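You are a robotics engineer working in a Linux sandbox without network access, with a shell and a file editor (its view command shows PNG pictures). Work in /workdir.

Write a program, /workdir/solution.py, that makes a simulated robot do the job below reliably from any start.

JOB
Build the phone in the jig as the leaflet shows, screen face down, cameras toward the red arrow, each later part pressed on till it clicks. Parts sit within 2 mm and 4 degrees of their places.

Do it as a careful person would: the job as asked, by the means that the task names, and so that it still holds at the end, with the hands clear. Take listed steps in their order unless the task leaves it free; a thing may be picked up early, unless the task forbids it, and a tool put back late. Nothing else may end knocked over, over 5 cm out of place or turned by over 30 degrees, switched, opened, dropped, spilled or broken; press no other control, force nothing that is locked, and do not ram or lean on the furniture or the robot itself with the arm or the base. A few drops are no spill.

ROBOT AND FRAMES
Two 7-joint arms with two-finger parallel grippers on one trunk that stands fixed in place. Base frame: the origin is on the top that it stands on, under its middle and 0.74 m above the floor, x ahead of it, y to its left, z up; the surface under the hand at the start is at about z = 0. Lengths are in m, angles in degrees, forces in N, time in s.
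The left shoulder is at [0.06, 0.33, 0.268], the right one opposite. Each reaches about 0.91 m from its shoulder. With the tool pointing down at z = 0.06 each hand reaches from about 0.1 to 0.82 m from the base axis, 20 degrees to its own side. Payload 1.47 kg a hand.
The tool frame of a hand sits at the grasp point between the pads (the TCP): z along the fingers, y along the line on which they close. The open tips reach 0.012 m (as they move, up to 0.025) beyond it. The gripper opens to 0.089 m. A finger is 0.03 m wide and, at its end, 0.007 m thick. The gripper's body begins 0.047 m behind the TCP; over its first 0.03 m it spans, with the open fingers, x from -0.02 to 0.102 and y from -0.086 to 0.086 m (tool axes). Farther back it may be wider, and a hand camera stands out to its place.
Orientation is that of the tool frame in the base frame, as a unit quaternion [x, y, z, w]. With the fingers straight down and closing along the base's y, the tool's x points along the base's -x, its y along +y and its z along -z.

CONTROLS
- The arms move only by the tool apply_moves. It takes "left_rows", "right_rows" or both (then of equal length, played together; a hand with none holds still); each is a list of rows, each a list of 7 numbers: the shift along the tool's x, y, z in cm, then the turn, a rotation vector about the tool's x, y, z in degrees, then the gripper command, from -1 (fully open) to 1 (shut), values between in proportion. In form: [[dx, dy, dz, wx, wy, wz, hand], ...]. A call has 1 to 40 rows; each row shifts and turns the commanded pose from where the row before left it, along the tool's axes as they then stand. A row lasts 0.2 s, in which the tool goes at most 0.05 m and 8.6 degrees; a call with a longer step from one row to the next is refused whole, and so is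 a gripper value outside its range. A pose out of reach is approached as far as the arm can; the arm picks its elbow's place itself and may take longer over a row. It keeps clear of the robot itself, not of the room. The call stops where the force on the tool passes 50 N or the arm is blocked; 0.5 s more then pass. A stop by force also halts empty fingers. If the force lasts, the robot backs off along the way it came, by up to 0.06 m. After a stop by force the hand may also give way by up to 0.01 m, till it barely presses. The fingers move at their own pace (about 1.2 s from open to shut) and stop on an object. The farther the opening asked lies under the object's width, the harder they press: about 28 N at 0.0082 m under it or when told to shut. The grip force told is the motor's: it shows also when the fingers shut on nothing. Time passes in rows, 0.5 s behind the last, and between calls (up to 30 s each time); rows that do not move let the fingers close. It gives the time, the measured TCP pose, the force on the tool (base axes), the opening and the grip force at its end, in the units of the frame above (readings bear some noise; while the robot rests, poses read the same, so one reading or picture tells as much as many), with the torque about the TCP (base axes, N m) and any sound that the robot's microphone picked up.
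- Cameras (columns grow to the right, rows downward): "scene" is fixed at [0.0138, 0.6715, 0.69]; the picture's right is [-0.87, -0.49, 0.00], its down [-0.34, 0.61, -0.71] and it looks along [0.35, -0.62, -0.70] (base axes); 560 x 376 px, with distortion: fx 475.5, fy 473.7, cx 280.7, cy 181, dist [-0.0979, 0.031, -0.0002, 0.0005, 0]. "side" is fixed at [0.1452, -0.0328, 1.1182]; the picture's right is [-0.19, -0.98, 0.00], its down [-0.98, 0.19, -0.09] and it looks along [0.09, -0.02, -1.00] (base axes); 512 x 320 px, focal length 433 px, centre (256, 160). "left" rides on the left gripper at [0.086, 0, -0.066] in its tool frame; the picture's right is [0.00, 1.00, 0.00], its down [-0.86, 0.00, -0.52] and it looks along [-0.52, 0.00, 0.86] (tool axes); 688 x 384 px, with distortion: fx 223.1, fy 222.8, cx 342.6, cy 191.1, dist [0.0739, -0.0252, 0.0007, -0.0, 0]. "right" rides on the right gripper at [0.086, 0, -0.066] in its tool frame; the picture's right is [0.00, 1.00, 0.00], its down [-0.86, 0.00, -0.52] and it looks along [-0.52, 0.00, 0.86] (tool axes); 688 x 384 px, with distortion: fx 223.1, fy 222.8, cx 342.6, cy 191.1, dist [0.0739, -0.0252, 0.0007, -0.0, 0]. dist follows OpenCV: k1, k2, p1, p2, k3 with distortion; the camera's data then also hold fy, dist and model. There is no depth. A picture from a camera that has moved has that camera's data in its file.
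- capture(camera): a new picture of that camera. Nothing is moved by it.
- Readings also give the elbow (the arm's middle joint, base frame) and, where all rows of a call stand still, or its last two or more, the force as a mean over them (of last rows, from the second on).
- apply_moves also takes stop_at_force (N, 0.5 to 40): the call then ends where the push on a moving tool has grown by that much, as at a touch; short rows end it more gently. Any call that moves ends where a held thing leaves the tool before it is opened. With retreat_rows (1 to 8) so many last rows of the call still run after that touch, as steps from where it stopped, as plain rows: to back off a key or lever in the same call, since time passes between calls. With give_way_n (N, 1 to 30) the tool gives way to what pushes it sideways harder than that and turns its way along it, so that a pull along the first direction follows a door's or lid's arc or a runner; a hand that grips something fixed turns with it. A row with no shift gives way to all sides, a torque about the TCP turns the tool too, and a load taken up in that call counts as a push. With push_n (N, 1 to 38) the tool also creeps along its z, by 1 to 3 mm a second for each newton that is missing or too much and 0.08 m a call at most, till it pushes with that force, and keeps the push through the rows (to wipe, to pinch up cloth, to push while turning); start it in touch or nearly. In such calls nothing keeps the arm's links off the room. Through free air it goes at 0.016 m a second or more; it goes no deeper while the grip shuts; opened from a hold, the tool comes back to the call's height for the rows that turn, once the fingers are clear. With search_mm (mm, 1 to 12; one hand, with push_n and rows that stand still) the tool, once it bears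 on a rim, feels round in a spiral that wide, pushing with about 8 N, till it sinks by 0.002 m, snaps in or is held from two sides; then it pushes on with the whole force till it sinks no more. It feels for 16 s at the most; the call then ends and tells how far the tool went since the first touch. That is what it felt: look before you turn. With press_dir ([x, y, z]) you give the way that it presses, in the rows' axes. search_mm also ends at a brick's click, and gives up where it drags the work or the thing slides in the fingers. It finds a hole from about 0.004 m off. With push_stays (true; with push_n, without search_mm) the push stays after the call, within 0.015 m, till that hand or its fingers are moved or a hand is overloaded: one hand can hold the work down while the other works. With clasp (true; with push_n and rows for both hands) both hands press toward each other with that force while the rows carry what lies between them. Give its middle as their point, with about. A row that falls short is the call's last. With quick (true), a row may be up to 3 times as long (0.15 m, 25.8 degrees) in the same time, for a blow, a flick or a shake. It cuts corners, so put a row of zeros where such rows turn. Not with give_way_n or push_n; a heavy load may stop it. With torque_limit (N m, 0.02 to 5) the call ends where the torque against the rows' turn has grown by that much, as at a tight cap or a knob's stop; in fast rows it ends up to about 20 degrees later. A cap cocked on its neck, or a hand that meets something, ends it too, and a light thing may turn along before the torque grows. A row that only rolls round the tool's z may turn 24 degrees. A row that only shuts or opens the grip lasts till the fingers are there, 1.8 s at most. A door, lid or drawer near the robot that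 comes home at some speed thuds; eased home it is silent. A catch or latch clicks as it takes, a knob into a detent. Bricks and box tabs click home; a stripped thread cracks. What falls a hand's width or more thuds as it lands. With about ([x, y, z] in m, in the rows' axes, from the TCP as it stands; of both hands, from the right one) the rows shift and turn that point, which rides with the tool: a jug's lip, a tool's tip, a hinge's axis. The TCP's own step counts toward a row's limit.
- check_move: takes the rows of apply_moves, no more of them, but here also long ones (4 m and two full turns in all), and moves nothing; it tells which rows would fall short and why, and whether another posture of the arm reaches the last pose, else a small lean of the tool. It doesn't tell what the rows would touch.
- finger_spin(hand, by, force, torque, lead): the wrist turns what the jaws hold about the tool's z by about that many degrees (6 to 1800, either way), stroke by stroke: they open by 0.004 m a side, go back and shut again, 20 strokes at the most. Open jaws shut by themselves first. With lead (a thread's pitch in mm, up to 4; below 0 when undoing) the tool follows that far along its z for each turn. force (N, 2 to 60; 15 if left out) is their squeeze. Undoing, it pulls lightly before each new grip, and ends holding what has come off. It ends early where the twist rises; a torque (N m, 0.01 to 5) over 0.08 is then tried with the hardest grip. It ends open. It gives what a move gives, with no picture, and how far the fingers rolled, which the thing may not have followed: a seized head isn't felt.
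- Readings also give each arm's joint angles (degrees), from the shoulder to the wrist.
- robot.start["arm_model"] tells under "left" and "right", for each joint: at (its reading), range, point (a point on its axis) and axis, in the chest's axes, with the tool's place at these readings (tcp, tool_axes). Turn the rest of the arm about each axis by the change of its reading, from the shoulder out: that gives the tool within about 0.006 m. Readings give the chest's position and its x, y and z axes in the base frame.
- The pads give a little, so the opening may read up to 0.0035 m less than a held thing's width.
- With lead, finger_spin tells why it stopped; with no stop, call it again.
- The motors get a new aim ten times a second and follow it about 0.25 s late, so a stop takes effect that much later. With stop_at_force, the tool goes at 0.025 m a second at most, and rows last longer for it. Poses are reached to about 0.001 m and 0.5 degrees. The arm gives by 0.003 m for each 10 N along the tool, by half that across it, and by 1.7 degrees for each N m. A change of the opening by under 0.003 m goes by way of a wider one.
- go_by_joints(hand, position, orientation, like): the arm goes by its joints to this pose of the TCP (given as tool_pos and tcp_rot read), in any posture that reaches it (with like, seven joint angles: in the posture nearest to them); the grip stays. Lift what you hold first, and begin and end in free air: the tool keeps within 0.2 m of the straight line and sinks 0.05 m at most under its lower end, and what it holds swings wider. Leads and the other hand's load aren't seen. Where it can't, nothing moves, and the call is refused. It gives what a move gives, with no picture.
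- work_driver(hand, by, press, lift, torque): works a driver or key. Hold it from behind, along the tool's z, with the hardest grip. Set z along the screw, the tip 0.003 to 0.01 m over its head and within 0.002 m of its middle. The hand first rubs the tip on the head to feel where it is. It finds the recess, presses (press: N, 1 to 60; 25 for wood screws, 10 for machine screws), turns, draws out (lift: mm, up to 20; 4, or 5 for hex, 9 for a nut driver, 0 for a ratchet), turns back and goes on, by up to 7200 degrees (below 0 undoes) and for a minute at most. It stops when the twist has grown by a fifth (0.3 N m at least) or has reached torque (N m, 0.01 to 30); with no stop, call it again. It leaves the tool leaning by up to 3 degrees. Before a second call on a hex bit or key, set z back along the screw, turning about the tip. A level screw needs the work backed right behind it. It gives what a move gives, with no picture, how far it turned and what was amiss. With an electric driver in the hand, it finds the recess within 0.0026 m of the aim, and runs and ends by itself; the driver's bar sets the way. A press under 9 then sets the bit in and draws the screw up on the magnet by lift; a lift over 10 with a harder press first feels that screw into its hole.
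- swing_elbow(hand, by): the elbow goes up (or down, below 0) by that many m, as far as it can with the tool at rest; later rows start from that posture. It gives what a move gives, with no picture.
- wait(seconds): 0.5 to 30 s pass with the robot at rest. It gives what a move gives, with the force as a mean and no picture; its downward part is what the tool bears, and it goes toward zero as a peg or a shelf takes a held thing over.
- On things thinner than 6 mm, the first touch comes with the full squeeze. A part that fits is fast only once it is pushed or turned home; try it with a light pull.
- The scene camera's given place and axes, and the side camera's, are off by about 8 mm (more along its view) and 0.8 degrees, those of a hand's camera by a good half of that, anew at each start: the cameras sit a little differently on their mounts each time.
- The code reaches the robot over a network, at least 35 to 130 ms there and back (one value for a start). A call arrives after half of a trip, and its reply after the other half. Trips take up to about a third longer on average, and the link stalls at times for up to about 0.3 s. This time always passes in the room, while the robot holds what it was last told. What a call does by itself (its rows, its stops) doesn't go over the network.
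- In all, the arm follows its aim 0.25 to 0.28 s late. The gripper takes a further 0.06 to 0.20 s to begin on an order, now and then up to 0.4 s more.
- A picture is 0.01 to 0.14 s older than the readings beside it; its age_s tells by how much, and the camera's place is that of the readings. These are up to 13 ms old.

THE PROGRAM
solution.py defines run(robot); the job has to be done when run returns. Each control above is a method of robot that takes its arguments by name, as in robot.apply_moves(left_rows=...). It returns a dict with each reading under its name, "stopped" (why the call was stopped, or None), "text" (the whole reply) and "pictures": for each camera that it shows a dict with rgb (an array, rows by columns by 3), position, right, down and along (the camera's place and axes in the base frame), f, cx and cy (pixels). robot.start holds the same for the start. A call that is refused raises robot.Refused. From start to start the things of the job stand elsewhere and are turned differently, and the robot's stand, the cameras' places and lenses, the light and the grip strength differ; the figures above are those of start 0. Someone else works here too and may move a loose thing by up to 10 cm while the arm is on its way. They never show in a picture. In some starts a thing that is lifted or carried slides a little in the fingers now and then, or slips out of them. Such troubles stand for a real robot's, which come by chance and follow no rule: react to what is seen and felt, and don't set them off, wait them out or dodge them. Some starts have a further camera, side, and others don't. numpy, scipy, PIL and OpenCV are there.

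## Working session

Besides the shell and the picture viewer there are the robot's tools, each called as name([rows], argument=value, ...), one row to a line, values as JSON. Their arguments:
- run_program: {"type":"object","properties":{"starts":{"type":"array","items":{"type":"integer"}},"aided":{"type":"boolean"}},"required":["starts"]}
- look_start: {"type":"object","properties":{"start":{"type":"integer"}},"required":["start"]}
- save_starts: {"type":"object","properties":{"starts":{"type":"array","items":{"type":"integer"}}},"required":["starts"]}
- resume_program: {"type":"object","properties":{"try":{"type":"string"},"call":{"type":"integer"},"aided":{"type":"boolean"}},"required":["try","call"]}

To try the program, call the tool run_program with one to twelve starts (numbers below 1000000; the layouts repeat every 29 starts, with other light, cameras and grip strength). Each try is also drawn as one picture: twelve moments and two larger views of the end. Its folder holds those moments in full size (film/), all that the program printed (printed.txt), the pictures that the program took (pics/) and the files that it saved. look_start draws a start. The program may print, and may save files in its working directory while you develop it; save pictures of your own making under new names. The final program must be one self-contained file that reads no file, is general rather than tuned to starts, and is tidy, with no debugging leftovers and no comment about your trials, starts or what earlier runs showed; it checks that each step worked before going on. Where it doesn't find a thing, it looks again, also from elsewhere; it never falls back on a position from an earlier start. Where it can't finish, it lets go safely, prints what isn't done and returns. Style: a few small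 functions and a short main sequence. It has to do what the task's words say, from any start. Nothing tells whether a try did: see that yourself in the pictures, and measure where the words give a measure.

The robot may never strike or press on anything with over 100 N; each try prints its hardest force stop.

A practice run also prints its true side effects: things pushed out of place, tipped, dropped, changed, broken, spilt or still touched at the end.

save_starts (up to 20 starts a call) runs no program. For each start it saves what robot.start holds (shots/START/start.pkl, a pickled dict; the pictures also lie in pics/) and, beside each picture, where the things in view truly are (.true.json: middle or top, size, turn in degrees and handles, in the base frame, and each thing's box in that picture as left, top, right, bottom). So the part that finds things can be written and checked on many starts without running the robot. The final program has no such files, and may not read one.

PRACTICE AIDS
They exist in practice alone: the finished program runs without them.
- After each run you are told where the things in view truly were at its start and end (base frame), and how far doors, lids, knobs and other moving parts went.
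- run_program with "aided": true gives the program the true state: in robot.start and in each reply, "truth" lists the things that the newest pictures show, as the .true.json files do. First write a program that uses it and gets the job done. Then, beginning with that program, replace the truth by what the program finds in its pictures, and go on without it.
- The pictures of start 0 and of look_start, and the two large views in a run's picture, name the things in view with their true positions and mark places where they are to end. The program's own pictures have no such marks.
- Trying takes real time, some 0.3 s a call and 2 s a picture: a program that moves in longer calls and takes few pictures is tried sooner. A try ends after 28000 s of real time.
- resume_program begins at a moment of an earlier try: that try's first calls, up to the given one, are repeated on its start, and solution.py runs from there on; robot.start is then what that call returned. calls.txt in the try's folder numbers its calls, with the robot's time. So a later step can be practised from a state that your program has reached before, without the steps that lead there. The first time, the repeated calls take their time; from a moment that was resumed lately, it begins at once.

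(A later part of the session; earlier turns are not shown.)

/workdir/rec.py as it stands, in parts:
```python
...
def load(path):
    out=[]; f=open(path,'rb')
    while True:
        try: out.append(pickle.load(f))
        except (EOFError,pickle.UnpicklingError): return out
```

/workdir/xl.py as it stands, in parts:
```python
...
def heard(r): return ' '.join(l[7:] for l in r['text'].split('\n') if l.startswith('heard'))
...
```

```bash
cd /workdir && cat src/b_view.py src/c_search.py
```

```text
# ---------------------------------------------------------------- pictures

CAMERA = twist([86.4, 0, -66.3, *np.radians([-24.42, -24.40, 87.55])])


def blur(image, sigma):
    return cv2.GaussianBlur(image, (0, 0), sigma, borderType=cv2.BORDER_REPLICATE).reshape(image.shape)


def tip_depth(width):
    """How far the fingertips reach beyond the tool's origin at this opening."""
    return np.sqrt(55 ** 2 - (width / 2 - 9) ** 2) - 29.8


class View:
    """A picture of a hand camera, with the pose of that hand."""

    def __init__(self, picture, arm):
        self.rgb, self.arm, self.width, self.tool = picture['rgb'], arm, arm.width, arm.T.copy()
        axes = Rotation.from_matrix(np.array([picture['right'], picture['down'], picture['along']]).T)
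        self.tool[:3, :3] = axes.as_matrix() @ CAMERA[:3, :3].T  # read more finely than the tool's own axes
        self.focal = np.array([picture['f'], picture.get('fy', picture['f'])])
        self.centre = np.array([picture['cx'], picture['cy']])
        self.dist = np.array(picture.get('dist', np.zeros(5)), float)

    @property
    def T(self):
        return self.tool @ self.arm.mount

    def pixels(self, points):
        """Where points, given in the camera's frame, show."""
        x, y = (np.clip(points[..., i] / np.maximum(points[..., 2], 1), -1.9, 1.9) for i in (0, 1))
        r2, (k1, k2, p1, p2, k3) = np.minimum(x * x + y * y, 3.6), self.dist
        k = 1 + r2 * (k1 + r2 * (k2 + r2 * k3))
        u, v = x * k + 2 * p1 * x * y + p2 * (r2 + 2 * x * x), y * k + p1 * (r2 + 2 * y * y) + 2 * p2 * x * y
        return np.stack([u, v], -1) * self.focal + self.centre

    def project(self, points):
        return self.pixels(apply(inv(self.T), points))

    def rays(self, pixels):
        matrix = np.vstack([np.c_[np.diag(self.focal), self.centre], [0, 0, 1]])
        flat = cv2.undistortPoints(np.array(pixels, float).reshape(-1, 1, 2), matrix, self.dist)[:, 0]
        return np.c_[flat, np.ones(len(flat))]

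    def sight(self, point):
        return (self.T[:3, 3] - point) / norm(self.T[:3, 3] - point)

    @lru_cache(maxsize=6)
    def unhidden(self):
        """1 where the fingers are not in the way."""
        mask, gap = np.ones(self.rgb.shape[:2], np.float32), self.width / 2
        for side in (1, -1):
            for ys, zs in (((gap - 0.5, gap + 13), (-35, 0.5)), ((max(gap - 25, 0), gap + 30), (-70, -40))):
                corners = [(x, side * y, tip_depth(self.width) + z) for x, y, z in product((-16, 16), ys, zs)]
                hull = cv2.convexHull(self.pixels(apply(inv(self.arm.mount), corners)).round().astype(np.int32))
                cv2.fillConvexPoly(mask, hull, 0)
        return mask

    @lru_cache(maxsize=4)
    def light(self):
        """What white looks like at each pixel: the camera's cast times the brightness round about."""
        small = [cv2.resize(np.float32(image), None, fx=1 / 8, fy=1 / 8, interpolation=cv2.INTER_AREA)
                 for image in ((self.rgb / self.arm.cast).max(2) * self.unhidden(), self.unhidden())]
        level = blur(small[0], 4.5) / (blur(small[1], 4.5) + 1e-6) + 1
        return cv2.resize(level, self.rgb.shape[1::-1])[..., None] * np.float32(self.arm.cast)

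    @lru_cache(maxsize=6)
    def relit(self, grain):
        """The picture in per cent of the light round about, with no detail finer than the grain."""
        return blur(self.rgb / self.light() * 100, max(0.3, 0.45 * grain * self.focal[0] / self.T[2, 3]))

    def sample(self, points, grain):
        """The colours at a grid of points, and which of them are in sight."""
        pixels = np.float32(self.project(points))
        return (cv2.remap(self.relit(grain), pixels, None, cv2.INTER_LINEAR),
                cv2.erode(cv2.remap(self.unhidden(), pixels, None, cv2.INTER_NEAREST), np.ones((5, 5))))

    def sees_table(self, points):
        """Which points stand before the blue table, and so in free air."""
        r, g, b = cv2.split(cv2.blur(self.rgb, (3, 3)).astype(np.float32))
        blue = cv2.morphologyEx(np.uint8((b > 1.4 * r + 10) & (b > g)), cv2.MORPH_OPEN, np.ones((7, 7)))
        u, v = np.round(self.project(points)).astype(int).T
        return np.pad(blue, 1)[np.clip(v + 1, 0, blue.shape[0] + 1), np.clip(u + 1, 0, blue.shape[1] + 1)] > 0


# ---------------------------------------------------------------- painted models

def box(x, y, length, width, bottom, top, colour, radius=0):
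    """An upright prism: its outline, two levels and a colour. With no height it is a printed patch."""
    angles = np.linspace(0, 90, 5) if radius else [0]
    outline = [(np.array([x + sx * (length / 2 - radius), y + sy * (width / 2 - radius)]) + radius * unit(90 * k + a)[:2])
               for k, (sx, sy) in enumerate([(1, 1), (-1, 1), (-1, -1), (1, -1)]) for a in angles]
    return np.array(outline), bottom, top, colour


def disc(x, y, diameter, bottom, top, colour):
    return box(x, y, diameter, diameter, bottom, top, colour, diameter / 2)


def prism_faces(outline, bottom, top):
    """Corners and outward normal of each face."""
    low, high = (np.c_[outline, np.full(len(outline), z)] for z in (bottom, top))
    yield high, np.array([0, 0, 1.])
    if top > bottom:
        yield low, np.array([0, 0, -1.])
        for a, b in zip(range(len(low)), np.roll(range(len(low)), -1)):
            if norm(low[b] - low[a]) > 0.01:
                yield np.array([low[a], low[b], high[b], high[a]]), np.cross(low[b] - low[a], [0, 0, 1]) / norm(low[b] - low[a])


class Model:
    """Prisms, listed from the bottom up. Faces of one colour that look the same way share a shade;
    shade 0 is the background, which also shows through patches without colour."""

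    def __init__(self, *prisms):
        self.shades, faces = [None], []
        for k, (outline, bottom, top, colour) in enumerate(prisms):
            for corners, normal in prism_faces(outline, bottom, top):
                axis = np.argmax(np.abs(normal))
                shade = colour and (colour, axis, normal[axis] > 0)
                self.shades += [shade] * (shade not in self.shades)
                rim = np.vstack([np.linspace(a, b, int(norm(b - a) / 15) + 1, endpoint=False)
                                 for a, b in zip(corners, np.roll(corners, -1, 0))])
                faces.append((rim, normal, normal @ corners[0], self.shades.index(shade), k))
        rims, *rest = zip(*faces)
        self.points, self.ends = np.vstack(rims), np.cumsum([0] + [len(rim) for rim in rims])
        self.normals, self.offsets, self.shade, self.owner = map(np.array, rest)
        self.spans = np.array([[*outline.min(0), bottom, *outline.max(0), top] for outline, bottom, top, _ in prisms])
        self.size = np.ptp(self.points, axis=0)
        self.middle = self.points.min(0) + self.size / 2

    def buries(self, points):
        """How deep each point lies under the top of the model."""
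        over = ((points[:, None, :2] > self.spans[:, :2]) & (points[:, None, :2] < self.spans[:, 3:5])).all(2)
        return np.maximum(over * (self.spans[:, 5] - points[:, 2:]), 0).max(1)

    def paint(self, pixels, eye, shape):
        """The number of the face, counted from 1, that each pixel shows."""
        low, high = self.spans[:, :3], self.spans[:, 3:]
        level = low[:, 2] if eye[2] > 0 else -high[:, 2]
        nearness = np.where(high[:, 2] > low[:, 2], -norm((np.clip(eye, low, high) - eye)[:, :2], axis=1), -1e5)
        order = np.lexsort((np.abs(self.normals[:, 2]), self.owner, nearness[self.owner], level[self.owner]))
        image, pixels = np.zeros(shape, np.uint16), np.round(pixels * 16).astype(np.int32)
        for k in order[(self.normals @ eye > self.offsets)[order]]:
            cv2.fillPoly(image, [pixels[self.ends[k]:self.ends[k + 1]]], int(k) + 1, cv2.LINE_8, 4)
        return image


class Patch:
    """The piece of a picture round a model, to be compared with a painting of that model."""
    FINE = 4

    def __init__(self, model, view, T, coarse=1, soft=0.5):
        self.model, self.view, self.soft = model, view, soft
        pixels, frame = view.project(apply(T, model.points)), np.array(view.rgb.shape[1::-1])
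        self.step = step = int(coarse * np.ceil(np.sqrt(np.prod(np.ptp(pixels, axis=0)) + 1) / 220))
        self.corner = np.clip(pixels.min(0) - 8 * step, 0, frame - 5 * step).astype(int)
        (left, top), (w, h) = self.corner, np.clip((np.minimum(pixels.max(0) + 8 * step, frame) - self.corner) // step, 4, None).astype(int)
        crop = lambda image: cv2.resize(np.float32(image[top:top + h * step, left:left + w * step]), (w, h), interpolation=cv2.INTER_AREA)
        self.image = blur(crop(view.rgb), soft)
        self.usable = cv2.erode(crop(view.unhidden()), np.ones((3, 3))) > 0.99
        self.cells = np.arange(h * self.FINE)[:, None] // self.FINE * w + np.arange(w * self.FINE) // self.FINE
        self.rays = view.rays(np.dstack(np.meshgrid(range(w), range(h))) * step + self.corner + (step - 1) / 2).reshape(h, w, 3)

    def cover(self, C):
        """The share that each shade has of each pixel; C is the model's pose in the camera's frame."""
        model, count = self.model, len(self.model.shades)
        pixels = (self.view.pixels(apply(C, model.points)) - self.corner + 0.5) * self.FINE / self.step - 0.5
        self.faces = model.paint(pixels, inv(C)[:3, 3], self.cells.shape)
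        cover = np.bincount((self.cells * count + np.r_[0, model.shade][self.faces]).ravel(), minlength=self.usable.size * count)
        cover = cover.reshape(*self.usable.shape, count).astype(np.float32) / self.FINE ** 2
        return blur(cover, np.hypot(self.view.arm.blur / self.step, self.soft))

    def smooth(self, image, weight, sigma):
        weight = np.float32(weight)[..., None]
        return blur(image * weight, sigma) / (blur(weight, sigma) + 1e-9)

    def detail(self, image):
        return image - self.smooth(image, self.usable, 3)

    def compare(self, C):
        """Chooses the colours that suit the picture best, and finds what the painting leaves unexplained."""
        cover = self.cover(C)
        outside, self.shares = cover[..., :1], cover[..., 1:]
        ground = self.smooth(self.image, (outside[..., 0] > 0.97) * self.usable + 1e-4, 2.5)
        own, details = self.image - outside * ground, self.detail(self.shares)
        self.edges = (blur(np.abs(details).sum(2), 1) > 0.04) & self.usable
        a, b, flat = details[self.edges], self.detail(own)[self.edges], self.shares[self.usable]
        self.weights, anchor = np.ones(len(a), np.float32), 0.01 * np.eye(a.shape[1])
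        for _ in range(2):
            self.colours = np.float32(solve(a.T * self.weights @ a + 0.01 * flat.T @ flat + anchor,
                                            a.T * self.weights @ b + 0.01 * flat.T @ own[self.usable] + anchor.sum(1)[:, None] * self.image.mean((0, 1))))
            self.errors = b - a @ self.colours
            squares = (self.errors ** 2).sum(1)
            self.weights = 1 / (1 + squares / (6 * np.median(np.r_[squares, 0]) + 20))
        self.painting = self.detail(self.shares @ self.colours + outside * ground)
        self.contrast = self.painting[self.edges] + self.errors
        self.variance = 10 * np.mean(np.r_[self.weights * squares, 10])

    def slopes(self, C):
        """How the painting changes with a small twist of the model in its own frame."""
        model, back = self.model, inv(C)
        eye, ways, faces = back[:3, 3], self.rays @ back[:3, :3].T, self.faces[2::self.FINE, 2::self.FINE].astype(int) - 1
        depth = (model.offsets[faces] - model.normals[faces] @ eye) / np.minimum((model.normals[faces] * ways).sum(2), -1e-3)
        farthest = apply(C, model.points)[:, 2].max()
        depth = cv2.erode(np.where(faces < 0, farthest, np.minimum(depth, farthest)), np.ones((3, 3)))
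        depth = np.where(depth < farthest, depth, cv2.erode(depth, np.ones((7, 7))))[self.edges, None]
        points, rays, slopes = eye + ways[self.edges] * depth, self.rays[self.edges], 0
        for axis in (0, 1):
            flow = (C[axis, :3] - rays[:, axis, None] * C[2, :3]) * self.view.focal[axis] / self.step / np.maximum(depth, 10)
            gradient = cv2.Sobel(self.painting, -1, 1 - axis, axis, ksize=1)[self.edges] / 2
            slopes = slopes - gradient[:, :, None] * np.c_[flow, np.cross(points, flow)][:, None]
        return slopes

    def equations(self, T):
        C = inv(self.view.T) @ T
        self.compare(C)
        slopes = self.slopes(C)
        weighted = (slopes * self.weights[:, None, None]).reshape(-1, 6).T / self.variance
        return weighted @ slopes.reshape(-1, 6), weighted @ self.errors.ravel()


def adjoint(T):
    return np.block([[T[:3, :3], np.cross(T[:3, 3], T[:3, :3], axis=0)], [np.zeros((3, 3)), T[:3, :3]]])


def fit(model, views, T, spread, stages=((1, 1.2, 4), (1, 0.5, 4)), mount_spread=None):
    """The pose near T at which the model explains the pictures best; spread tells how far it may be off
    along and about its own axes. With mount_spread the camera's place on the hand is fitted as well."""
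    arm, first, first_mount = views[0].arm, T, views[0].arm.mount
    stiffness = 1 / (np.r_[spread, mount_spread or [1e-4] * 6] * np.tile(np.repeat([1, np.pi / 180], 3), 2)) ** 2
    for coarse, soft, rounds in stages:
        patches = [Patch(model, view, T, coarse, soft) for view in views]
        for _ in range(rounds):
            H, g = np.diag(stiffness), -stiffness * np.r_[untwist(inv(first) @ T), untwist(inv(first_mount) @ arm.mount)]
            for patch in patches:
                own, pull = patch.equations(T)
                link = np.hstack([np.eye(6), -adjoint(inv(T) @ patch.view.T)])
                H, g = H + link.T @ own @ link, g + link.T @ pull
            change = solve(H, g)
            T = T @ twist(change[:6])
            if mount_spread:
                arm.mount = arm.mount @ twist(change[6:])
    return T, patches

# ---------------------------------------------------------------- finding things in pictures

def tones(colours):
    """Brightness and two hues, each in units of how much it varies with the light."""
    axes = np.float32([[1 / 3, 1 / 3, 1 / 3], [0.7, 0, -0.7], [-0.4, 0.8, -0.4]]) / np.float32([[0.4], [0.14], [0.1]])
    return np.log(np.maximum(np.float32(colours), 0) + 10) @ axes.T


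def edge_field(image):
    """The directions of the edges, as doubled angles, weak edges counting nearly like strong ones."""
    gx, gy = (cv2.Sobel(np.log(np.maximum(image, 0) + 25), -1, 1 - axis, axis) / 8 for axis in (0, 1))
    field = np.stack([(gx * gx - gy * gy).sum(2), (2 * gx * gy).sum(2)])
    strength = np.hypot(*field)
    return field / (0.5 * strength + blur(strength, 1.5) + 0.002)


def plane(frame, shape, grain):
    """A grid of points round the frame's origin."""
    rows, columns = np.indices(shape)
    return apply(frame, np.stack([columns - shape[1] / 2, rows - shape[0] / 2, 0 * rows], -1) * grain)


def roughness(views, points):
    """How strong an edge most of the pictures show at each point of a grid of about 1 mm."""
    strengths = []
    for view in views:
        image, seen = view.sample(points, 1)
        slopes = [cv2.Sobel(np.log(image + 25), -1, 1 - axis, axis) / 8 for axis in (0, 1)]
        strengths.append(np.ma.masked_array(norm(np.dstack(slopes), axis=2), seen == 0))
    return np.ma.median(np.ma.stack(strengths), axis=0).filled(0)


class Sheet:
    """What pictures show of the level plane round a frame, ready to be matched with templates."""

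    def __init__(self, views, frame, size, grain):
        self.frame, self.grain = frame, grain
        self.shape = tuple(fft.next_fast_len(int(side / grain), real=True) for side in size[::-1])
        points, layers = plane(frame, self.shape, grain), 0
        for view in views:
            image, seen = view.sample(points, grain)
            tone = tones(image).transpose(2, 0, 1)
            layers = layers + seen * np.concatenate([edge_field(image), tone, [(tone ** 2).sum(0), seen]]) / len(views)
        self.spectra = fft.rfft2(layers)

    def pose_at(self, row, column, yaw):
        return self.frame @ pose((column - self.shape[1] / 2) * self.grain, (row - self.shape[0] / 2) * self.grain, 0, yaw)


@lru_cache(maxsize=100)
def template(model, attitude, yaw, grain):
    """The model seen from above, as weights for the layers of a sheet."""
    T = pose(yaw=yaw) @ resting(model, attitude)
    points = apply(T, model.points)[:, :2] / grain
    half = int(np.abs(points).max()) + 4
    faces = model.paint((points + half + 0.5) * 4 - 0.5, T[2, :3] * 1e5, (8 * half + 4,) * 2)
    paints = [COLOURS.get(shade and shade[0]) for shade in model.shades]
    table = np.float32([(*paint, 1) if paint else (90, 40, 150, 0) for paint in paints])[np.r_[0, model.shade]]
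    image = blur(cv2.resize(table[faces], (2 * half + 1,) * 2, interpolation=cv2.INTER_AREA), 0.7)
    edges, weight, tone = edge_field(image[..., :3]), image[..., 3] ** 8, tones(image[..., :3]).transpose(2, 0, 1)
    weight = weight / weight.sum()
    return np.concatenate([edges / (edges ** 2).sum(), -2 * tone * weight, [weight, weight * (tone ** 2).sum(0)]]), half


def resting(model, attitude):
    """The pose of the model, tipped by these angles, with the middle of its top at the origin."""
    points = apply(turn(*attitude), model.points)
    return pose(*-(points.min(0) + points.max(0))[:2] / 2, -points[:, 2].max()) @ turn(*attitude)


def match(part, sheets, count):
    """The likeliest poses of the part with its top in one of the sheets."""
    model, shape, grain, found = part.model, sheets[0].shape, sheets[0].grain, []
    for attitude in part.attitudes:
        span = 180 if 90 in attitude else 360 / part.symmetry
        yaws = np.linspace(0, span, int(np.radians(span) * norm(model.size[:2]) / (5 * grain)) + 1, endpoint=False)
        best, best_yaw = np.zeros((2, len(sheets), *shape), np.float32)
        for yaw in yaws:
            layers, half = template(model, attitude, yaw, grain)
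            spectra = fft.fft(fft.rfft(layers[:, ::-1, ::-1], shape[1]), shape[0], axis=1)
            for sheet, scores, angles in zip(sheets, best, best_yaw):
                products = sheet.spectra * spectra
                edges, tint = fft.irfft2([products[:2].sum(0), products[2:].sum(0)], shape)
                score = np.roll(edges / (1 + np.maximum(tint, 0) / 5), (-half, -half), (0, 1))
                angles[score > scores] = yaw
                np.maximum(scores, score, out=scores)
        for sheet, scores, angles in zip(sheets, best, best_yaw):
            peaks = np.argwhere((scores == cv2.dilate(scores, np.ones((9, 9)))) & (scores > 0.1))
            for row, column in peaks[np.argsort(-scores[tuple(peaks.T)])[:count]]:
                T = sheet.pose_at(row, column, angles[row, column]) @ resting(model, attitude)
                found.append(Sighting(part, T, scores[row, column] * (1 if attitude == UPRIGHT else 0.72)))
    return likeliest(found)


def likeness(T, patch):
    """The share of the picture's edges that the painting explains, lessened for wrong colours."""
    light = patch.view.light()[tuple((patch.corner + np.array(patch.usable.shape[::-1]) * patch.step // 2)[::-1])]
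    areas, wrong = [1e-6], [np.full(3, 9)]
    for (name, axis, outward), colour, share in zip(patch.model.shades[1:], patch.colours, patch.shares[patch.usable].T):
        if name in COLOURS and T[2, axis] * (2 * outward - 1) > 0.6:
            areas.append(norm(share))
            wrong.append(tones(100 * colour / light) - tones(COLOURS[name]))
    tint = np.average(np.minimum(np.square(wrong).sum(1), 20), weights=areas)
    return (1 - (np.sum(patch.errors ** 2) + 1) / (np.sum(patch.contrast ** 2) + 1)) / (1 + tint / 20)


def levelled(T):
    """The pose turned by the least angle that makes one of its axes vertical, and that angle."""
    axis = T[:3, np.argmax(np.abs(T[2, :3]))]
    tilt = np.cross(axis * np.sign(axis[2]), [0, 0, 1])
    angle = np.arcsin(min(norm(tilt), 1))
    return moved_to(twist([0, 0, 0, *tilt / (norm(tilt) + 1e-9) * angle]) @ T, T[:3, 3]), np.degrees(angle)


@dataclass
class Sighting:
    part: Part
    T: np.ndarray
    score: float
    views: list = ()

    @property
    def centre(self):
        return apply(self.T, self.part.model.middle)

    @property
    def outline(self):
        return apply(self.T, self.part.model.points)

    @property
    def upright(self):
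        return self.T[2, 2] > 0.71

    def turned(self, about, x=0, y=0, z=0):
        return Sighting(self.part, pose(*about) @ turn(x, y, z) @ pose(*-about) @ self.T, self.score)

    def apart(self, other):
        return norm((self.centre - other.centre)[:2])


def likeliest(sightings):
    return sorted(sightings, key=lambda found: -found.score)


def refined(guess, views):
    """Fits the part to the pictures. A part that seems to lean only a little lies flat."""
    part, large = guess.part, guess.part.length > 30
    T, patches = fit(part.model, views, guess.T, [4, 4, 4, 15, 15, 10], ((3, 1.5, 6) if large else (1, 1.2, 5), (1, part.softness, 4)))
    if levelled(T)[1] < 150 / part.length:
        T = levelled(T)[0]
        T, patches = fit(part.model, views, T, [2, 2, 2, *5 * np.abs(T[2, :3]) + 0.01], ((1, part.softness, 3),))
    return Sighting(part, T, np.mean([likeness(T, patch) for patch in patches]) * np.sqrt(guess.score * (1 + large)), views)


def examine(part, views, point):
    """The pose near the point in which the part best suits pictures taken from several sides."""
    grain, side = 0.6 * part.grain, norm(part.model.size[:2]) + 30
    heights = np.arange(3, max(30, point[2] + 10), 2.5 * grain)
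    guesses = match(part, [Sheet(views, pose(*point[:2], z), (side, side), grain) for z in heights], 1)
    if not guesses:
        return Sighting(part, pose(*point), 0, views)
    starts = []
    for guess in guesses:
        if guess.score > 0.6 * guesses[0].score and all(guess.T[2, :3] @ other.T[2, :3] < 0.5 for other in starts):
            starts.append(guess)
    starts += [guess.turned(guess.centre, z=180) for guess in starts if abs(guess.T[2, 2]) < 0.5 or part.symmetry == 1 and part.length < 50]
    best = likeliest(refined(guess, views) for guess in starts)[0]
    if best.score < 0.5:
        flat = next((guess for guess in guesses if guess.upright), guesses[0])
        leaning = [flat.turned(flat.centre + [0, 0, 2], *min(30, 1000 / part.length) * unit(way)) for way in range(0, 360, 60)]
        best = likeliest([best] + [refined(guess, views) for guess in leaning if guess.score > 0.2])[0]
    return best
```

```bash
cd /workdir && sed -n '/^class Part/,$p' src/c_parts.py; cat rec.py; cat x2.py; cat t30.py; cat show.py
```

```text
class Part:
    name: str
    seat: tuple  # where the middle of its underside goes, in the jig's frame
    symmetry: int  # how many turns about its z look alike
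    across: int  # 0 if the fingers close along the jig's y as it goes in, 90 if along x
    grip: tuple  # where the finger corners hold it
    waist: float = 0  # its width there, if that is not its whole width

    def __post_init__(self):
        self.model = MODELS[self.name]
        self.length = self.model.size.max()
        self.grain = 1 if self.length < 19 else 1.6 if self.length < 60 else 2.4 if self.length < 150 else 4
        self.softness = 1.2 if self.length > 30 else 0.5  # large parts glint
        self.attitudes = [UPRIGHT]
        if self.length < 18:
            self.attitudes += [ON_SIDE] + [UPSIDE_DOWN] * (self.symmetry <= 4) + [ON_END] * (self.symmetry < 4)


PARTS = [  # in the order of the leaflet
    Part('touch screen', (0, 0, 14), 1, 0, (0, 0, 0.4)),
    Part('phone chassis', (0, 0, 16.6), 1, 0, (0, 0, -0.9)),
    Part('selfie camera', (-52.9, -16.5, 17.8), 4, 90, (0, 0, 2)),
    Part('earpiece', (-53, 0, 17.8), 2, 90, (0, 0, 1.8)),
    Part('headphone socket', (-52.9, 16.5, 17.8), 1, 90, (0, 0, 2)),
    Part('port board', (48.8, 0, 17.8), 1, 0, (5, 0, 2), waist=8.2),
    Part('vibration motor', (48.2, -17, 17.8), 12, 90, (0, 0, 1.7)),
    Part('loudspeaker', (48.2, 17.3, 17.8), 2, 90, (0, 0, 2)),
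    Part('mainboard', (-29.2, 0, 17.8), 1, 0, (0, 0, 0.4)),
    Part('zoom camera', (-20.8, 14.9, 20.3), 4, 0, (0, 0, 1.7)),
    Part('wide camera', (-36.7, 14.9, 20.3), 4, 0, (0, 0, 1.7)),
    Part('card reader', (-29.2, -16.5, 20.3), 2, 0, (0, 0, 1)),
    Part('chip shield', (-29.2, -1.7, 20.3), 2, 90, (0, 0, 1.1)),
    Part('pouch battery', (12.7, 0, 17.8), 1, 0, (0, 0, 1.5)),
    Part('speaker cover', (48.5, 0, 17.8), 2, 0, (0, 0, 2)),
    Part('board cover', (-35.4, 0, 17.8), 1, 0, (0, 0, 2)),
    Part('back shell', (0, 0, 16.6), 1, 0, (0, 0, 4)),
    Part('camera bezel', (-29.2, 14.9, 27.3), 2, 0, (0, 0, 0.7)),
]
JIG = Part('jig', (0, 0, 0), 1, 0, ())
import pickle,time,numpy as np,cv2
def pack(r):
    r=dict(r)
    if r.get('pictures'): r['pictures']={k:{**p,'rgb':cv2.imencode('.png',p['rgb'])[1]} for k,p in r['pictures'].items()}
    return r
def unpack(r):
    if isinstance(r,dict) and r.get('pictures'): r={**r,'pictures':{k:{**p,'rgb':cv2.imdecode(p['rgb'],1)} for k,p in r['pictures'].items()}}
    return r
class Rec:
    def __init__(s,robot):
        s.r=robot; s.start=robot.start; s.Refused=robot.Refused; s.f=open('rec.pkl','wb'); pickle.dump(('start',{},pack(robot.start)),s.f); s.n={}; s.t={}; s.last=robot.start; s.truth={}; s.count=0
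    def __getattr__(s,name):
        def f(**k):
            t=time.time(); r=getattr(s.r,name)(**k); s.n[name]=s.n.get(name,0)+1; s.t[name]=s.t.get(name,0)+time.time()-t
            pickle.dump((name,k,pack(r)),s.f); s.f.flush(); s.count+=1
            if 'left_tool_pos' in r: s.last=r
            if name=='check_move': s.check=r
            for t in r.get('truth',[]) or []: s.truth[t['name']]=t
            return r
        return f
    def report(s): print({k:(s.n[k],round(s.t[k])) for k in s.n},'cpu %.0f'%time.process_time(),'robot time',s.last.get('time'))
def load(path):
    out=[]; f=open(path,'rb')
    while True:
        try: out.append(pickle.load(f))
        except (EOFError,pickle.UnpicklingError): return out
variant={3:'T',4:'T',9:'push',15:'push',20:'push',21:'low',26:'low',27:'low'}[start]
def st(arm,tag,goal):
    note(tag,arm.T[:3,3]-goal[:3,3],'aim',arm.aim[:3,3]-goal[:3,3],'F',np.array(robot.last.get(arm.side+'_mean force',arm.force)),'M',np.array(robot.last[arm.side+'_torque'])*100,arm.sounds,'w',arm.width)
for n in ('touch screen','phone chassis','mainboard'): install(bench,P[n])
def release(arm):
    g=arm.T.copy(); st(arm,'before release',g)
    arm.opening=arm.width+4
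    if variant=='low': a=raised(arm.aim,-1); arm.move(a,a)
    else: arm.move(arm.aim,arm.aim,push_n=2,press_dir=(-arm.T[2,:3]).tolist(),give_way_n=2); arm.aim=arm.T
    st(arm,'released',g)
    arm.rise(12)
main.let_go=release
old=main.check
def check2(bench,arm,part,seat):
    if 'pop' in arm.sounds:
        arm.sounds.clear(); main.press(arm,part,seat)
    main.check.last=arm,seat
    return old(bench,arm,part,seat)
main.check=check2
names={3:['zoom camera'],4:['chip shield']}.get(start,['zoom camera','wide camera','card reader','chip shield'])
for n in names: install(bench,P[n])
if variant=='T':
    arm,seat=check2.last; part=P[names[0]]
    a=min(range(0,360,90),key=lambda a:abs(wrap(yaw_of(seat)+a-yaw_of(arm.T))))
    hold=Hold(pose(0,0,part.grip[2]+.6,a),part.model.size[1 if a%180==0 else 0],30)
    goal=seat@hold.tool
    arm.opening=hold.opening; arm.move(raised(goal,12)); arm.grip(hold.opening)
    arm.settle(raised(goal,5),.5,1); arm.settle(goal,.5,.4); arm.sounds.clear()
    arm.grip(hold.width-5); st(arm,'gripped',goal); note('heading',yaw_of(goal))
    home=arm.aim
    for name,d in (('up',(0,0,1)),('+x',(1,0,0)),('-x',(-1,0,0)),('+y',(0,1,0)),('-y',(0,-1,0)),('down',(0,0,-1)),('yaw',None),('up',(0,0,1))):
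        if arm.sounds.count('pop')>arm.sounds.count('snap'):
            for f in (2,3,5,7):
                arm.push_down(f); st(arm,'push %d'%f,goal)
                if arm.sounds[-1]=='snap': break
            arm.move(home,home,home); st(arm,'back',goal)
        arm.sounds.clear()
        for k in range(1,12):
            a=pose(*np.array(d)*.5*k)@home if d else home@inv(hold.tool)@turn(z=.4*k)@hold.tool
            arm.move(a,a,a,a); st(arm,name,goal)
            if 'pop' in arm.sounds or norm(arm.force)>14: break
        arm.move(home,home,home); st(arm,'back',goal)
    let_go(arm); st(arm,'let go',goal); arm.shoot()
import rec,sys,re,numpy as np
R=rec.load(f'/workdir/runs/{sys.argv[1]}/rec.pkl'); first=int(sys.argv[2]); last=''
for i,(n,k,r) in enumerate(R):
    if i<first or not isinstance(r,dict): continue
    if re.findall('^heard.*',r['text'],re.M): print(i,n,re.findall('^heard.*',r['text'],re.M))
    if n=='capture' and r.get('truth'):
        T={t['name']:t for t in r['truth']}; c=T.get('touch screen')
        s=''
        for nm,t in T.items():
            if c and abs(t['centre'][0]-c['centre'][0])<.04 and abs(t['centre'][1]-c['centre'][1])<.07: s+=' | %s %s y%s t%s %s'%(nm[:7],np.round(np.array(t['centre'])*1000).astype(int),t['yaw'],t['tilt'],np.round(np.array(t['foot_top_z'])*1000).astype(int))
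        if s and s!=last: print(i,s); last=s
import rec,sys,re
R=rec.load(f'/workdir/runs/{sys.argv[1]}/rec.pkl')
side=sys.argv[2]
for rng in sys.argv[3:]:
    a,b=map(int,rng.split('-'))
    for i in range(a,min(b+1,len(R))):
        n,k,r=R[i]
        k=dict(k); rows=k.pop('left_rows',None) or k.pop('right_rows',None)
        t=r['text'] if isinstance(r,dict) else r
        if isinstance(r,dict) and 'left_tool_pos' in r:
            print(i,n,k,(len(rows),rows[0],rows[-1]) if rows else '', '\n    t',r['time'],r[side+'_tool_pos'],r[side+'_force'],r[side+'_torque'],'w',r[side+'_grip_width'],r[side+'_gripper_force'],r['stopped'],re.findall('^heard.*',t,re.M))
        else: print(i,n,k,len(rows or []),t[:600])
    print()
```

```bash
cd /workdir && export OMP_NUM_THREADS=1 OPENBLAS_NUM_THREADS=1; cat runs/022_start13/printed.txt | tail -5; ls runs | tail -30 | tr '\n' ' '; du -sh runs; df -h /workdir | tail -1; sed -n '1,/^class Part/p' src/c_parts.py | cut -c1-200; grep -h '^heard' -r runs/02[234]*/calls.txt | sort | uniq -c | head
```

```text
{'check_move': (174, 203), 'apply_moves': (529, 1245), 'capture': (143, 223), 'swing_elbow': (27, 38)} cpu 283 robot time 1379.1
020_start0 020_start19 020_start24 020_start6 021_start1 021_start14 021_start16 021_start18 021_start2 021_start20 021_start26 021_start28 021_start3 021_start7 022_start12 022_start13 023_start13 024_start15 024_start20 024_start21 024_start26 024_start27 024_start3 024_start4 024_start9 025_start0 025_start1 025_start3 025_start4 025_start6 1.5G	runs
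/dev/vda        252G  3.0G   79G   4% /

# ---------------------------------------------------------------- the parts

CORNERS = list(product((1, -1), (1, -1)))
JIG_MODEL = Model(box(0, 0, 175.4, 95.5, 0, 5.9, 'slate', 6), (np.array([(-70.5, 0), (-85.1, 11), (-85.1, -11)]), 5.9, 5.9, 'red'),
            box(0, 0, 133.1, 67.4, 5.9, 14, 'cream'), *[disc(a * 77.8, b * 37.8, 5.8, 5.9, 7, 'silver') for a, b in CORNERS],
            *[box(a * 64.2, b * 23.3, 3.9, 19.8, 14, 18.3, 'cream stop') for a, b in CORNERS],
            *[box(a * 56.3, b * 31.3, 19.8, 3.9, 14, 18.3, 'cream stop') for a, b in CORNERS])


def rim(x, y, length, width, bottom, top, colour):
    """The four walls round a pocket."""
    return ([box(x + a * (length / 2 + 0.7), y, 0.7, width + 2.1, bottom, top, colour) for a in (1, -1)]
            + [box(x, y + a * (width / 2 + 0.7), length + 0.7, 0.7, bottom, top, colour) for a in (1, -1)])


def brackets(x, length):
    """The four corners round a bay of the chassis."""
    return [wall for a, b in CORNERS for wall in (box(x + a * (length / 2 + 0.7), b * 21.5, 0.7, 7, 1.2, 2.8, 'black'),
                                                  box(x + a * (length / 2 - 2.5), b * 24.7, 7, 0.7, 1.2, 2.8, 'black'))]


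def plated(length, width, height, colour, *patches, radius=0):
    """A block with patches (x, y, length, width, colour) printed on top."""
    return [box(0, 0, length, width, 0, height, colour, radius), *[box(*patch[:4], height, height, patch[4]) for patch in patches]]


def cover(length, height, leg, *patches):
    return [*[box(0, side * 25.8, leg, 1.2, 0, height - 1.3, 'navy leg') for side in (1, -1)],
            box(0, 0, length, 52.9, height - 1.3, height, 'navy', 4), *[box(*patch[:4], height, height, patch[4]) for patch in patches]]


CHASSIS_POCKETS = [(-52.9, 16.5, 10, 8), (-53, 0, 8, 13), (-52.9, -16.5, 8, 8),
                   (48.2, 17.3, 18, 13), (48.8, 0, 20, 15), (48.2, -17, 9.6, 9.6)]
BOARD_POCKETS = [(-7.5, 14.9, 13, 13), (8.4, 14.9, 11, 11), (0, -1.7, 27.4, 13.2), (0, -16.5, 22, 11)]
MODELS = {
    'jig': JIG_MODEL,
    'touch screen': Model(*plated(124, 58, 2.6, 'orange', (-14.9, 0, 74, 43.9, 'dark'), (47.1, 0, 26, 18, 'yellow'),
                                  (43.8, 0, 8, 12, 'dark'), radius=7.2), disc(-52.8, -16.5, 6, 2.6, 2.6, 'dark')),
    'phone chassis': Model(*plated(120.8, 54.8, 1.2, 'grey', *[(*pocket, 'steel') for pocket in CHASSIS_POCKETS],
                                   (-29.2, 0, 32, 48, 'steel'), (12.7, 0, 46, 48, 'steel bay'), radius=6),
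                           *[wall for pocket in CHASSIS_POCKETS for wall in rim(*pocket, 1.2, 2.8, 'black')],
                           *brackets(-29.2, 32), *brackets(12.7, 46)),
    'selfie camera': Model(*plated(7.8, 7.8, 4.6, 'orange', (0, 0, 3.8, 3.8, 'dark'))),
    'earpiece': Model(*plated(7.5, 12.5, 4.1, 'silver', (0, 0, 3.8, 9.6, 'dark'))),
    'headphone socket': Model(*plated(9.9, 7.9, 4.9, 'white', (3.1, 0, 2.8, 5.7, 'orange'))),
    'port board': Model(*plated(19.7, 15, 1.5, 'green'), box(5.5, 0, 7.8, 8.2, 1.5, 4.1, 'silver'), box(-5.4, 0, 3.7, 9.7, 1.5, 3.1, 'black')),
    'vibration motor': Model(disc(0, 0, 9.4, 0, 4, 'gold')),
    'loudspeaker': Model(*plated(17.6, 12.5, 4.5, 'black', (0, 0, 13, 8.5, 'silver'))),
    'mainboard': Model(*plated(31.7, 47.8, 2.5, 'green', *[(*pocket, 'moss') for pocket in BOARD_POCKETS],
                               *[(x, y, 0.63 * length, 0.63 * width, 'dark') for x, y, length, width in BOARD_POCKETS]),
                       *[wall for pocket in BOARD_POCKETS for wall in rim(*pocket, 2.5, 3.9, 'silver')]),
    'zoom camera': Model(*plated(10.8, 10.8, 4, 'blue'), disc(0, 0, 7, 4, 4.9, 'lens')),
    'wide camera': Model(*plated(12.7, 12.7, 4.1, 'silver'), disc(0, 0, 9.7, 4.1, 4.9, 'lens')),
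    'card reader': Model(*plated(21.6, 10.7, 3.1, 'black', (5, 0, 8.7, 8.3, 'gold'), (-5, 0, 8.7, 8.3, 'gold'))),
    'chip shield': Model(*plated(27.1, 13, 3.1, 'silver', *[(x, y, 1, 1, 'dark') for x in (-9, -3, 3, 9) for y in (-3, 3)], radius=1)),
    'pouch battery': Model(*plated(45.5, 47.7, 5.3, 'dark', (-19.9, 0, 5.7, 47.7, 'yellow'))),
    'speaker cover': Model(*cover(21, 6.3, 14, (0, 0, 10, 30, 'silver'))),
    'board cover': Model(*cover(45.9, 7, 36, (6.1, 15, 29.1, 14.4, 'window'), (-2, -10, 30, 20, 'silver'))),
    'back shell': Model(*plated(123.5, 57.6, 10.7, 'jade', (-29.2, 14.9, 30.5, 16, 'window'), radius=7.2)),
    'camera bezel': Model(*plated(34.7, 19.7, 3, 'black', radius=3.6), *[disc(x, 0, 11, 3, 3.7, 'silver') for x in (-8, 8)],
                          *[disc(x, 0, 9.3, 3.7, 3.7, 'lens') for x in (-8, 8)]),
}

COLOURS = {  # per cent of the brightness round about
    'black': (30, 30, 30), 'dark': (47, 46, 44), 'lens': (28, 29, 31), 'slate': (42, 45, 48), 'steel': (78, 80, 79),
    'steel bay': (100, 101, 98), 'grey': (119, 121, 116), 'silver': (112, 114, 110), 'white': (137, 135, 123),
    'cream': (106, 104, 92), 'cream stop': (106, 104, 92), 'red': (95, 36, 34), 'orange': (125, 85, 52),
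    'yellow': (188, 150, 70), 'gold': (115, 98, 47), 'green': (50, 79, 58), 'moss': (50, 70, 54), 'jade': (52, 102, 89),
    'blue': (27, 51, 89), 'navy': (38, 45, 69), 'navy leg': (38, 45, 69)}
UPRIGHT, UPSIDE_DOWN, ON_SIDE, ON_END = (0, 0), (180, 0), (0, 90), (90, 0)


@dataclass(eq=False)
class Part:
```

```bash
cd /workdir && export OMP_NUM_THREADS=1 OPENBLAS_NUM_THREADS=1; cat > t31.py <<'E'
import rec,sys,glob,re,numpy as np,collections
from scipy.spatial.transform import Rotation as Ro
H=collections.Counter(); S=collections.Counter()
for run in sorted(glob.glob('runs/02[234]_*')):
    R=rec.load(run+'/rec.pkl'); D=[]
    for n,k,r in R:
        if not isinstance(r,dict): continue
        for h in re.findall('^heard.*',r['text'],re.M): H[n,h]+=1
        if r.get('stopped'): S[re.sub(r'[\d.]+','#',r['stopped'])[:150]]+=1
        if n=='capture':
            s=k['camera']; sg=1 if s=='left' else -1
            if s+'_tool_pos' not in r: continue
            p=np.array(r[s+'_tool_pos'])*1000; z=Ro.from_quat(r[s+'_tcp_rot']).as_matrix()[:,2]; w=p-250*z-[60,330*sg,0]
            az=np.degrees(np.arctan2(w[1],w[0])); j=r[s+'_joint angles']
            D.append([(j[0]+sg*az+180)%360-180,j[2],j[4]])
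    D=np.abs(D)
    if len(D): print(run,len(D),np.percentile(D,[50,80,95,100],axis=0).T.round().astype(int).tolist())
for k,v in H.items(): print(v,k)
for k,v in S.items(): print(v,k)
E
python t31.py
```

```text
60 ('apply_moves', 'heard: snap')
12 ('apply_moves', 'heard: pop')
1 ('apply_moves', 'heard: snap, snap')
1 ('apply_moves', 'heard: pop, snap')
34 stopped in row # (right hand): the force on the tool changed by as much as was asked; the commanded pose now lies on the row's line, as far along as t
18 stopped in row # (right hand): it sank and bears again, or is held from two sides; the commanded pose is now the measured one
34 stopped in row # (left hand): the force on the tool changed by as much as was asked; the commanded pose now lies on the row's line, as far along as th
6 stopped in row # (left hand): it sank and bears again, or is held from two sides; the commanded pose is now the measured one
```

```bash
cd /workdir && export OMP_NUM_THREADS=1 OPENBLAS_NUM_THREADS=1; cat > t31.py <<'E'
import rec,sys,glob,re,numpy as np,collections
from scipy.spatial.transform import Rotation as Ro
for run in sorted(glob.glob(sys.argv[1])):
    R=rec.load(run+'/rec.pkl'); D=[]; last=None; T=collections.Counter(); t0=0
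    for n,k,r in R:
        if not isinstance(r,dict): continue
        if 'left_joint angles' in r: last=r
        if 'time' in r:
            rows=k.get('left_rows') or k.get('right_rows') or []
            kind=n if n!='apply_moves' else 'touch' if 'stop_at_force' in k else 'push' if 'push_n' in k else 'long' if len(rows)>8 else 'short'
            T[kind]+=r['time']-t0; T['n '+kind]+=1; t0=r['time']
        if n=='capture':
            s=k['camera']; sg=1 if s=='left' else -1
            p=np.array(last[s+'_tool_pos'])*1000; z=Ro.from_quat(last[s+'_tcp_rot']).as_matrix()[:,2]; w=p-250*z-[60,330*sg,0]
            az=np.degrees(np.arctan2(w[1],w[0])); j=last[s+'_joint angles']
            D.append([(j[0]+sg*az+180)%360-180,j[2],j[4]])
    D=np.abs(D)
    if len(D): print(run,len(D),np.percentile(D,[50,80,95,100],axis=0).T.round().astype(int).tolist())
    if '022_start13' in run: print({k:round(v) for k,v in T.items()}); print(R[5][2].keys(), [x for x in R if x[0]=='capture'][3][2]['text'][:400])
E
python t31.py 'runs/02[24]_*'; cat x3.py; python - <<'E'
import rec,re
R=rec.load('/workdir/runs/025_start0/rec.pkl')
import collections
C=collections.Counter()
for n,k,r in R:
    if n=='check_move': C[re.sub(r'[\d.]+','#',r)[:420]]+=1
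for k,v in C.most_common(9): print(v,k)
print([r['text'] for n,k,r in R if n=='go_by_joints'][0][:900])
E
```

```text
runs/022_start12 67 [[21, 46, 82, 148], [28, 52, 88, 162], [25, 34, 59, 67]]
runs/022_start13 143 [[28, 57, 124, 148], [30, 60, 120, 146], [18, 31, 51, 66]]
{'start': 0, 'n start': 1, 'long': 695, 'n long': 110, 'short': 540, 'n short': 373, 'swing_elbow': 43, 'n swing_elbow': 27, 'touch': 55, 'n touch': 37, 'push': 45, 'n push': 9}
dict_keys(['stopped', 'text', 'time', 'left_tool_pos', 'left_tcp_rot', 'left_force', 'left_torque', 'left_grip_width', 'left_gripper_force', 'left_joint angles', 'left_elbow', 'right_tool_pos', 'right_tcp_rot', 'right_force', 'right_torque', 'right_grip_width', 'right_gripper_force', 'right_joint angles', 'right_elbow', "left joints allow a turn about the tool's z of", 'chest position', 'chest axes', 'truth', 'pictures']) taken
runs/024_start15 53 [[31, 49, 59, 67], [30, 54, 63, 73], [16, 32, 49, 56]]
runs/024_start20 53 [[96, 135, 143, 159], [82, 120, 132, 147], [46, 147, 156, 157]]
runs/024_start21 59 [[42, 81, 147, 163], [38, 86, 144, 152], [25, 52, 78, 140]]
runs/024_start26 54 [[52, 108, 114, 158], [44, 93, 104, 151], [38, 61, 79, 90]]
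runs/024_start27 42 [[19, 33, 49, 63], [20, 32, 40, 70], [12, 26, 37, 58]]
runs/024_start3 41 [[26, 73, 131, 165], [30, 67, 122, 160], [19, 39, 67, 114]]
runs/024_start4 37 [[35, 47, 53, 63], [34, 41, 60, 68], [22, 35, 63, 78]]
runs/024_start9 51 [[15, 31, 91, 150], [17, 39, 98, 163], [10, 26, 37, 55]]
import pickle
side,az={0:(0,-55),1:(0,0),2:(0,50),3:(0,95),4:(1,0),5:(1,55),6:(2,0),7:(2,1)}[start]
res={}
def probe(arm,first,path,opening):
    arm.opening=opening
    rows,_=arm.rows(first,2000,100); n=len(rows)
    rows,_=arm.rows(first+path,2000,100)
    t=robot.check_move(**{arm.side+'_rows':rows[:40]})['text']
    m=re.search(r'fall short: row ([\d, ]+) \(row \d+: ([^;]*);',t)
    if not m: return len(path),'ok'
    return int(m[1].split(',')[0])-1-n,m[2]
if side<2:
    arm=bench.arms[side]; bench.use(arm); sg=np.sign(arm.base[1])
    for rel in (-150,-120,-90,-70,-50,-30,-15,15,30,50,70,90,120,150,180):
        T=hand(*arm.free_spot(280,az)[:2],200,az+rel)
        like=[-az*sg,0,0,120,0,70,wrap(rel+180)*sg]
        r=robot.go_by_joints(hand=arm.side,position=(T[:3,3]/1000).tolist(),orientation=Rotation.from_matrix(T[:3,:3]).as_quat().tolist(),like=like)
        arm.read(r); arm.aim=T
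        out=[]
        for lean in (5,18,30,45,60):
            for opening in (17,58):
                P_=lambda r,z:pose(*(arm.base+r*unit(az))[:2],z,az+rel)@Hold(pose(),opening-7,lean).tool
                rs=np.arange(215,50,-5)
                k,why=probe(arm,[P_(260,120),P_(220,2)],[P_(r,2) for r in rs],opening)
                out.append('%s%s'%(220-5*k if k>=0 else '-',{'the arm would meet the robot\'s body':'','ok':''}.get(why,'('+why[:9].replace('joint ','j').replace('the arm ','')+')')))
        note('rel',rel,'t',r['time'],np.round(r[arm.side+'_joint angles']),arm.T[:3,3]-T[:3,3],' '.join(out))
else:
    near,far=bench.arms if az==0 else bench.arms[::-1]; sg=np.sign(near.base[1])
    near.park(); note('parked',np.array(robot.last[near.side+'_joint angles']))
    for a in (-60,-30,0):
        for rel in (-60,-30,0,30,60,90):
            a_=a*sg; c=near.base+150*unit(a_); faz=far.polar(pose(*c))[1]
            heading=faz+180+rel*sg
            T=hand(*(far.base+450*unit(faz-25*sg))[:2],200,heading)
            r=robot.go_by_joints(hand=far.side,position=(T[:3,3]/1000).tolist(),orientation=Rotation.from_matrix(T[:3,:3]).as_quat().tolist(),like=[-faz*-sg,20,0,120,0,70,wrap(rel*sg)*-sg])
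            far.read(r); far.aim=T; out=[]
            for lean in (5,18,30,45,60):
                for opening in (17,58):
                    P_=lambda r,z:pose(*(near.base+r*unit(a_))[:2],z,heading)@Hold(pose(),opening-7,lean).tool
                    k,why=probe(far,[P_(230,120),P_(220,2)],[P_(r,2) for r in np.arange(215,50,-5)],opening)
                    out.append('%s%s'%(220-5*k if k>=0 else '-',{'the arm would meet the other arm':'','ok':''}.get(why,'('+why[:11].replace('joint ','j').replace('the arm ','')+')')))
            note('az',a,'rel',rel,np.round(r[far.side+'_joint angles']),' '.join(out))Traceback (most recent call last):
  File "<stdin>", line 6, in <module>
    return _compile(pattern, flags).sub(repl, string, count)
           ~~~~~~~~~~~~~~~~~~~~~~~~~~~~^^^^^^^^^^^^^^^^^^^^^
TypeError: expected string or bytes-like object, got 'dict'
```

```bash
cd /workdir && export OMP_NUM_THREADS=1 OPENBLAS_NUM_THREADS=1; python - <<'E'
import rec,re,glob
import collections
C=collections.Counter()
for run in glob.glob('runs/024*')+['runs/022_start12']:
  R=rec.load(run+'/rec.pkl')
  for n,k,r in R:
    if n=='check_move': C[str([re.sub('left|right','S',x) for x in r.keys()])+re.sub('left|right','S',re.sub(r'[\d.]+(, [\d.]+)*','#',r['text']))[:330]]+=1
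for k,v in C.most_common(14): print(v,k)
R=rec.load('runs/025_start0/rec.pkl')
print([r['text'] for n,k,r in R if n=='go_by_joints'][0][:1200])
E
```

```text
518 ['stopped', 'text', 'every row is in reach', 'truth', 'pictures']every row is in reach
359 ['stopped', 'text', 'S hand would fall short', 'truth', 'pictures']S hand would fall short: row # (row #: the arm would meet the robot's body; short by # m and # degrees; another posture of the arm reaches the last pose)
212 ['stopped', 'text', 'S hand would fall short', 'truth', 'pictures']S hand would fall short: row # (row #: the arm would meet the robot's body; short by # m and # degrees; no clear posture reaches the last pose from here)
189 ['stopped', 'text', 'S hand would fall short', 'truth', 'pictures']S hand would fall short: row # (row #: the arm would meet the other arm; short by # m and # degrees; another posture of the arm reaches the last pose)
187 ['stopped', 'text', 'S hand would fall short', 'truth', 'pictures']S hand would fall short: row # (row #: the arm would meet the other arm; short by # m and # degrees; no clear posture reaches the last pose from here)
59 ['stopped', 'text', 'S hand would fall short', 'truth', 'pictures']S hand would fall short: row # (row #: joint # at its end (# is at the shoulder); short by # m and # degrees; another posture of the arm reaches the last pose)
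46 ['stopped', 'text', 'S hand would fall short', 'truth', 'pictures']S hand would fall short: row # (row #: the arm would meet the robot's body; short by # m and # degrees; no clear posture reaches the last pose from here; it does with the tool turned by [-#] degrees about the base axes)
43 ['stopped', 'text', 'S hand would fall short', 'truth', 'pictures']S hand would fall short: row # (row #: the arm would meet the other arm; short by # m and # degrees; no clear posture reaches the last pose from here; it does with the tool turned by [#] degrees about the base axes)
41 ['stopped', 'text', 'S hand would fall short', 'truth', 'pictures']S hand would fall short: row # (row #: the arm would meet the robot's body; short by # m and # degrees; no clear posture reaches the last pose from here; it does with the tool turned by [#, -#] degrees about the base axes)
34 ['stopped', 'text', 'S hand would fall short', 'truth', 'pictures']S hand would fall short: row # (row #: the arm would meet the other arm; short by # m and # degrees; no clear posture reaches the last pose from here; it does with the tool turned by [#, -#] degrees about the base axes)
26 ['stopped', 'text', 'S hand would fall short', 'truth', 'pictures']S hand would fall short: row # (row #: the arm is stretched; short by # m and # degrees; another posture of the arm reaches the last pose)
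22 ['stopped', 'text', 'S hand would fall short', 'truth', 'pictures']S hand would fall short: row # (row #: joint # at its end (# is at the shoulder); short by # m and # degrees; no clear posture reaches the last pose from here)
18 ['stopped', 'text', 'S hand would fall short', 'truth', 'pictures']S hand would fall short: row # (row #: the arm is stretched; short by # m and # degrees; no clear posture reaches the last pose from here)
16 ['stopped', 'text', 'S hand would fall short', 'truth', 'pictures']S hand would fall short: row # (row #: joint # at its end (# is at the shoulder); short by # m and # degrees; no clear posture reaches the last pose from here; it does with the tool turned by [#] degrees about the base axes)
time: 9.8
left_tool_pos: [0.2201, 0.1005, 0.1999]
left_tcp_rot: [0.977, -0.215, 0.0, 0.0]
left_force: [0.0, 0.7, -0.2]
left_torque: [0.01, -0.02, -0.01]
left_grip_width: 0.0887
left_gripper_force: 0.1
left_joint angles: [53.3, -37.5, 1.6, 154.4, 1.1, 63.1, 29.3]
left_elbow: [-0.0234, 0.4413, 0.5323]
right_tool_pos: [0.228, -0.6926, 0.3201]
right_tcp_rot: [-0.216, 0.976, 0.002, 0.0]
right_force: [-0.6, -0.4, 0.9]
right_torque: [-0.01, 0.01, -0.01]
right_grip_width: 0.0887
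right_gripper_force: 0.0
right_joint angles: [-56.7, -15.5, -7.3, 117.6, -1.9, 77.9, 91.5]
right_elbow: [0.0394, -0.3116, 0.5646]
chest position: [-0.0001, 0.0001, 0.268]
chest axes: [[1.0, 0.0, 0.0], [0.0, 1.0, 0.0], [0.0, 0.0, 1.0]]
```

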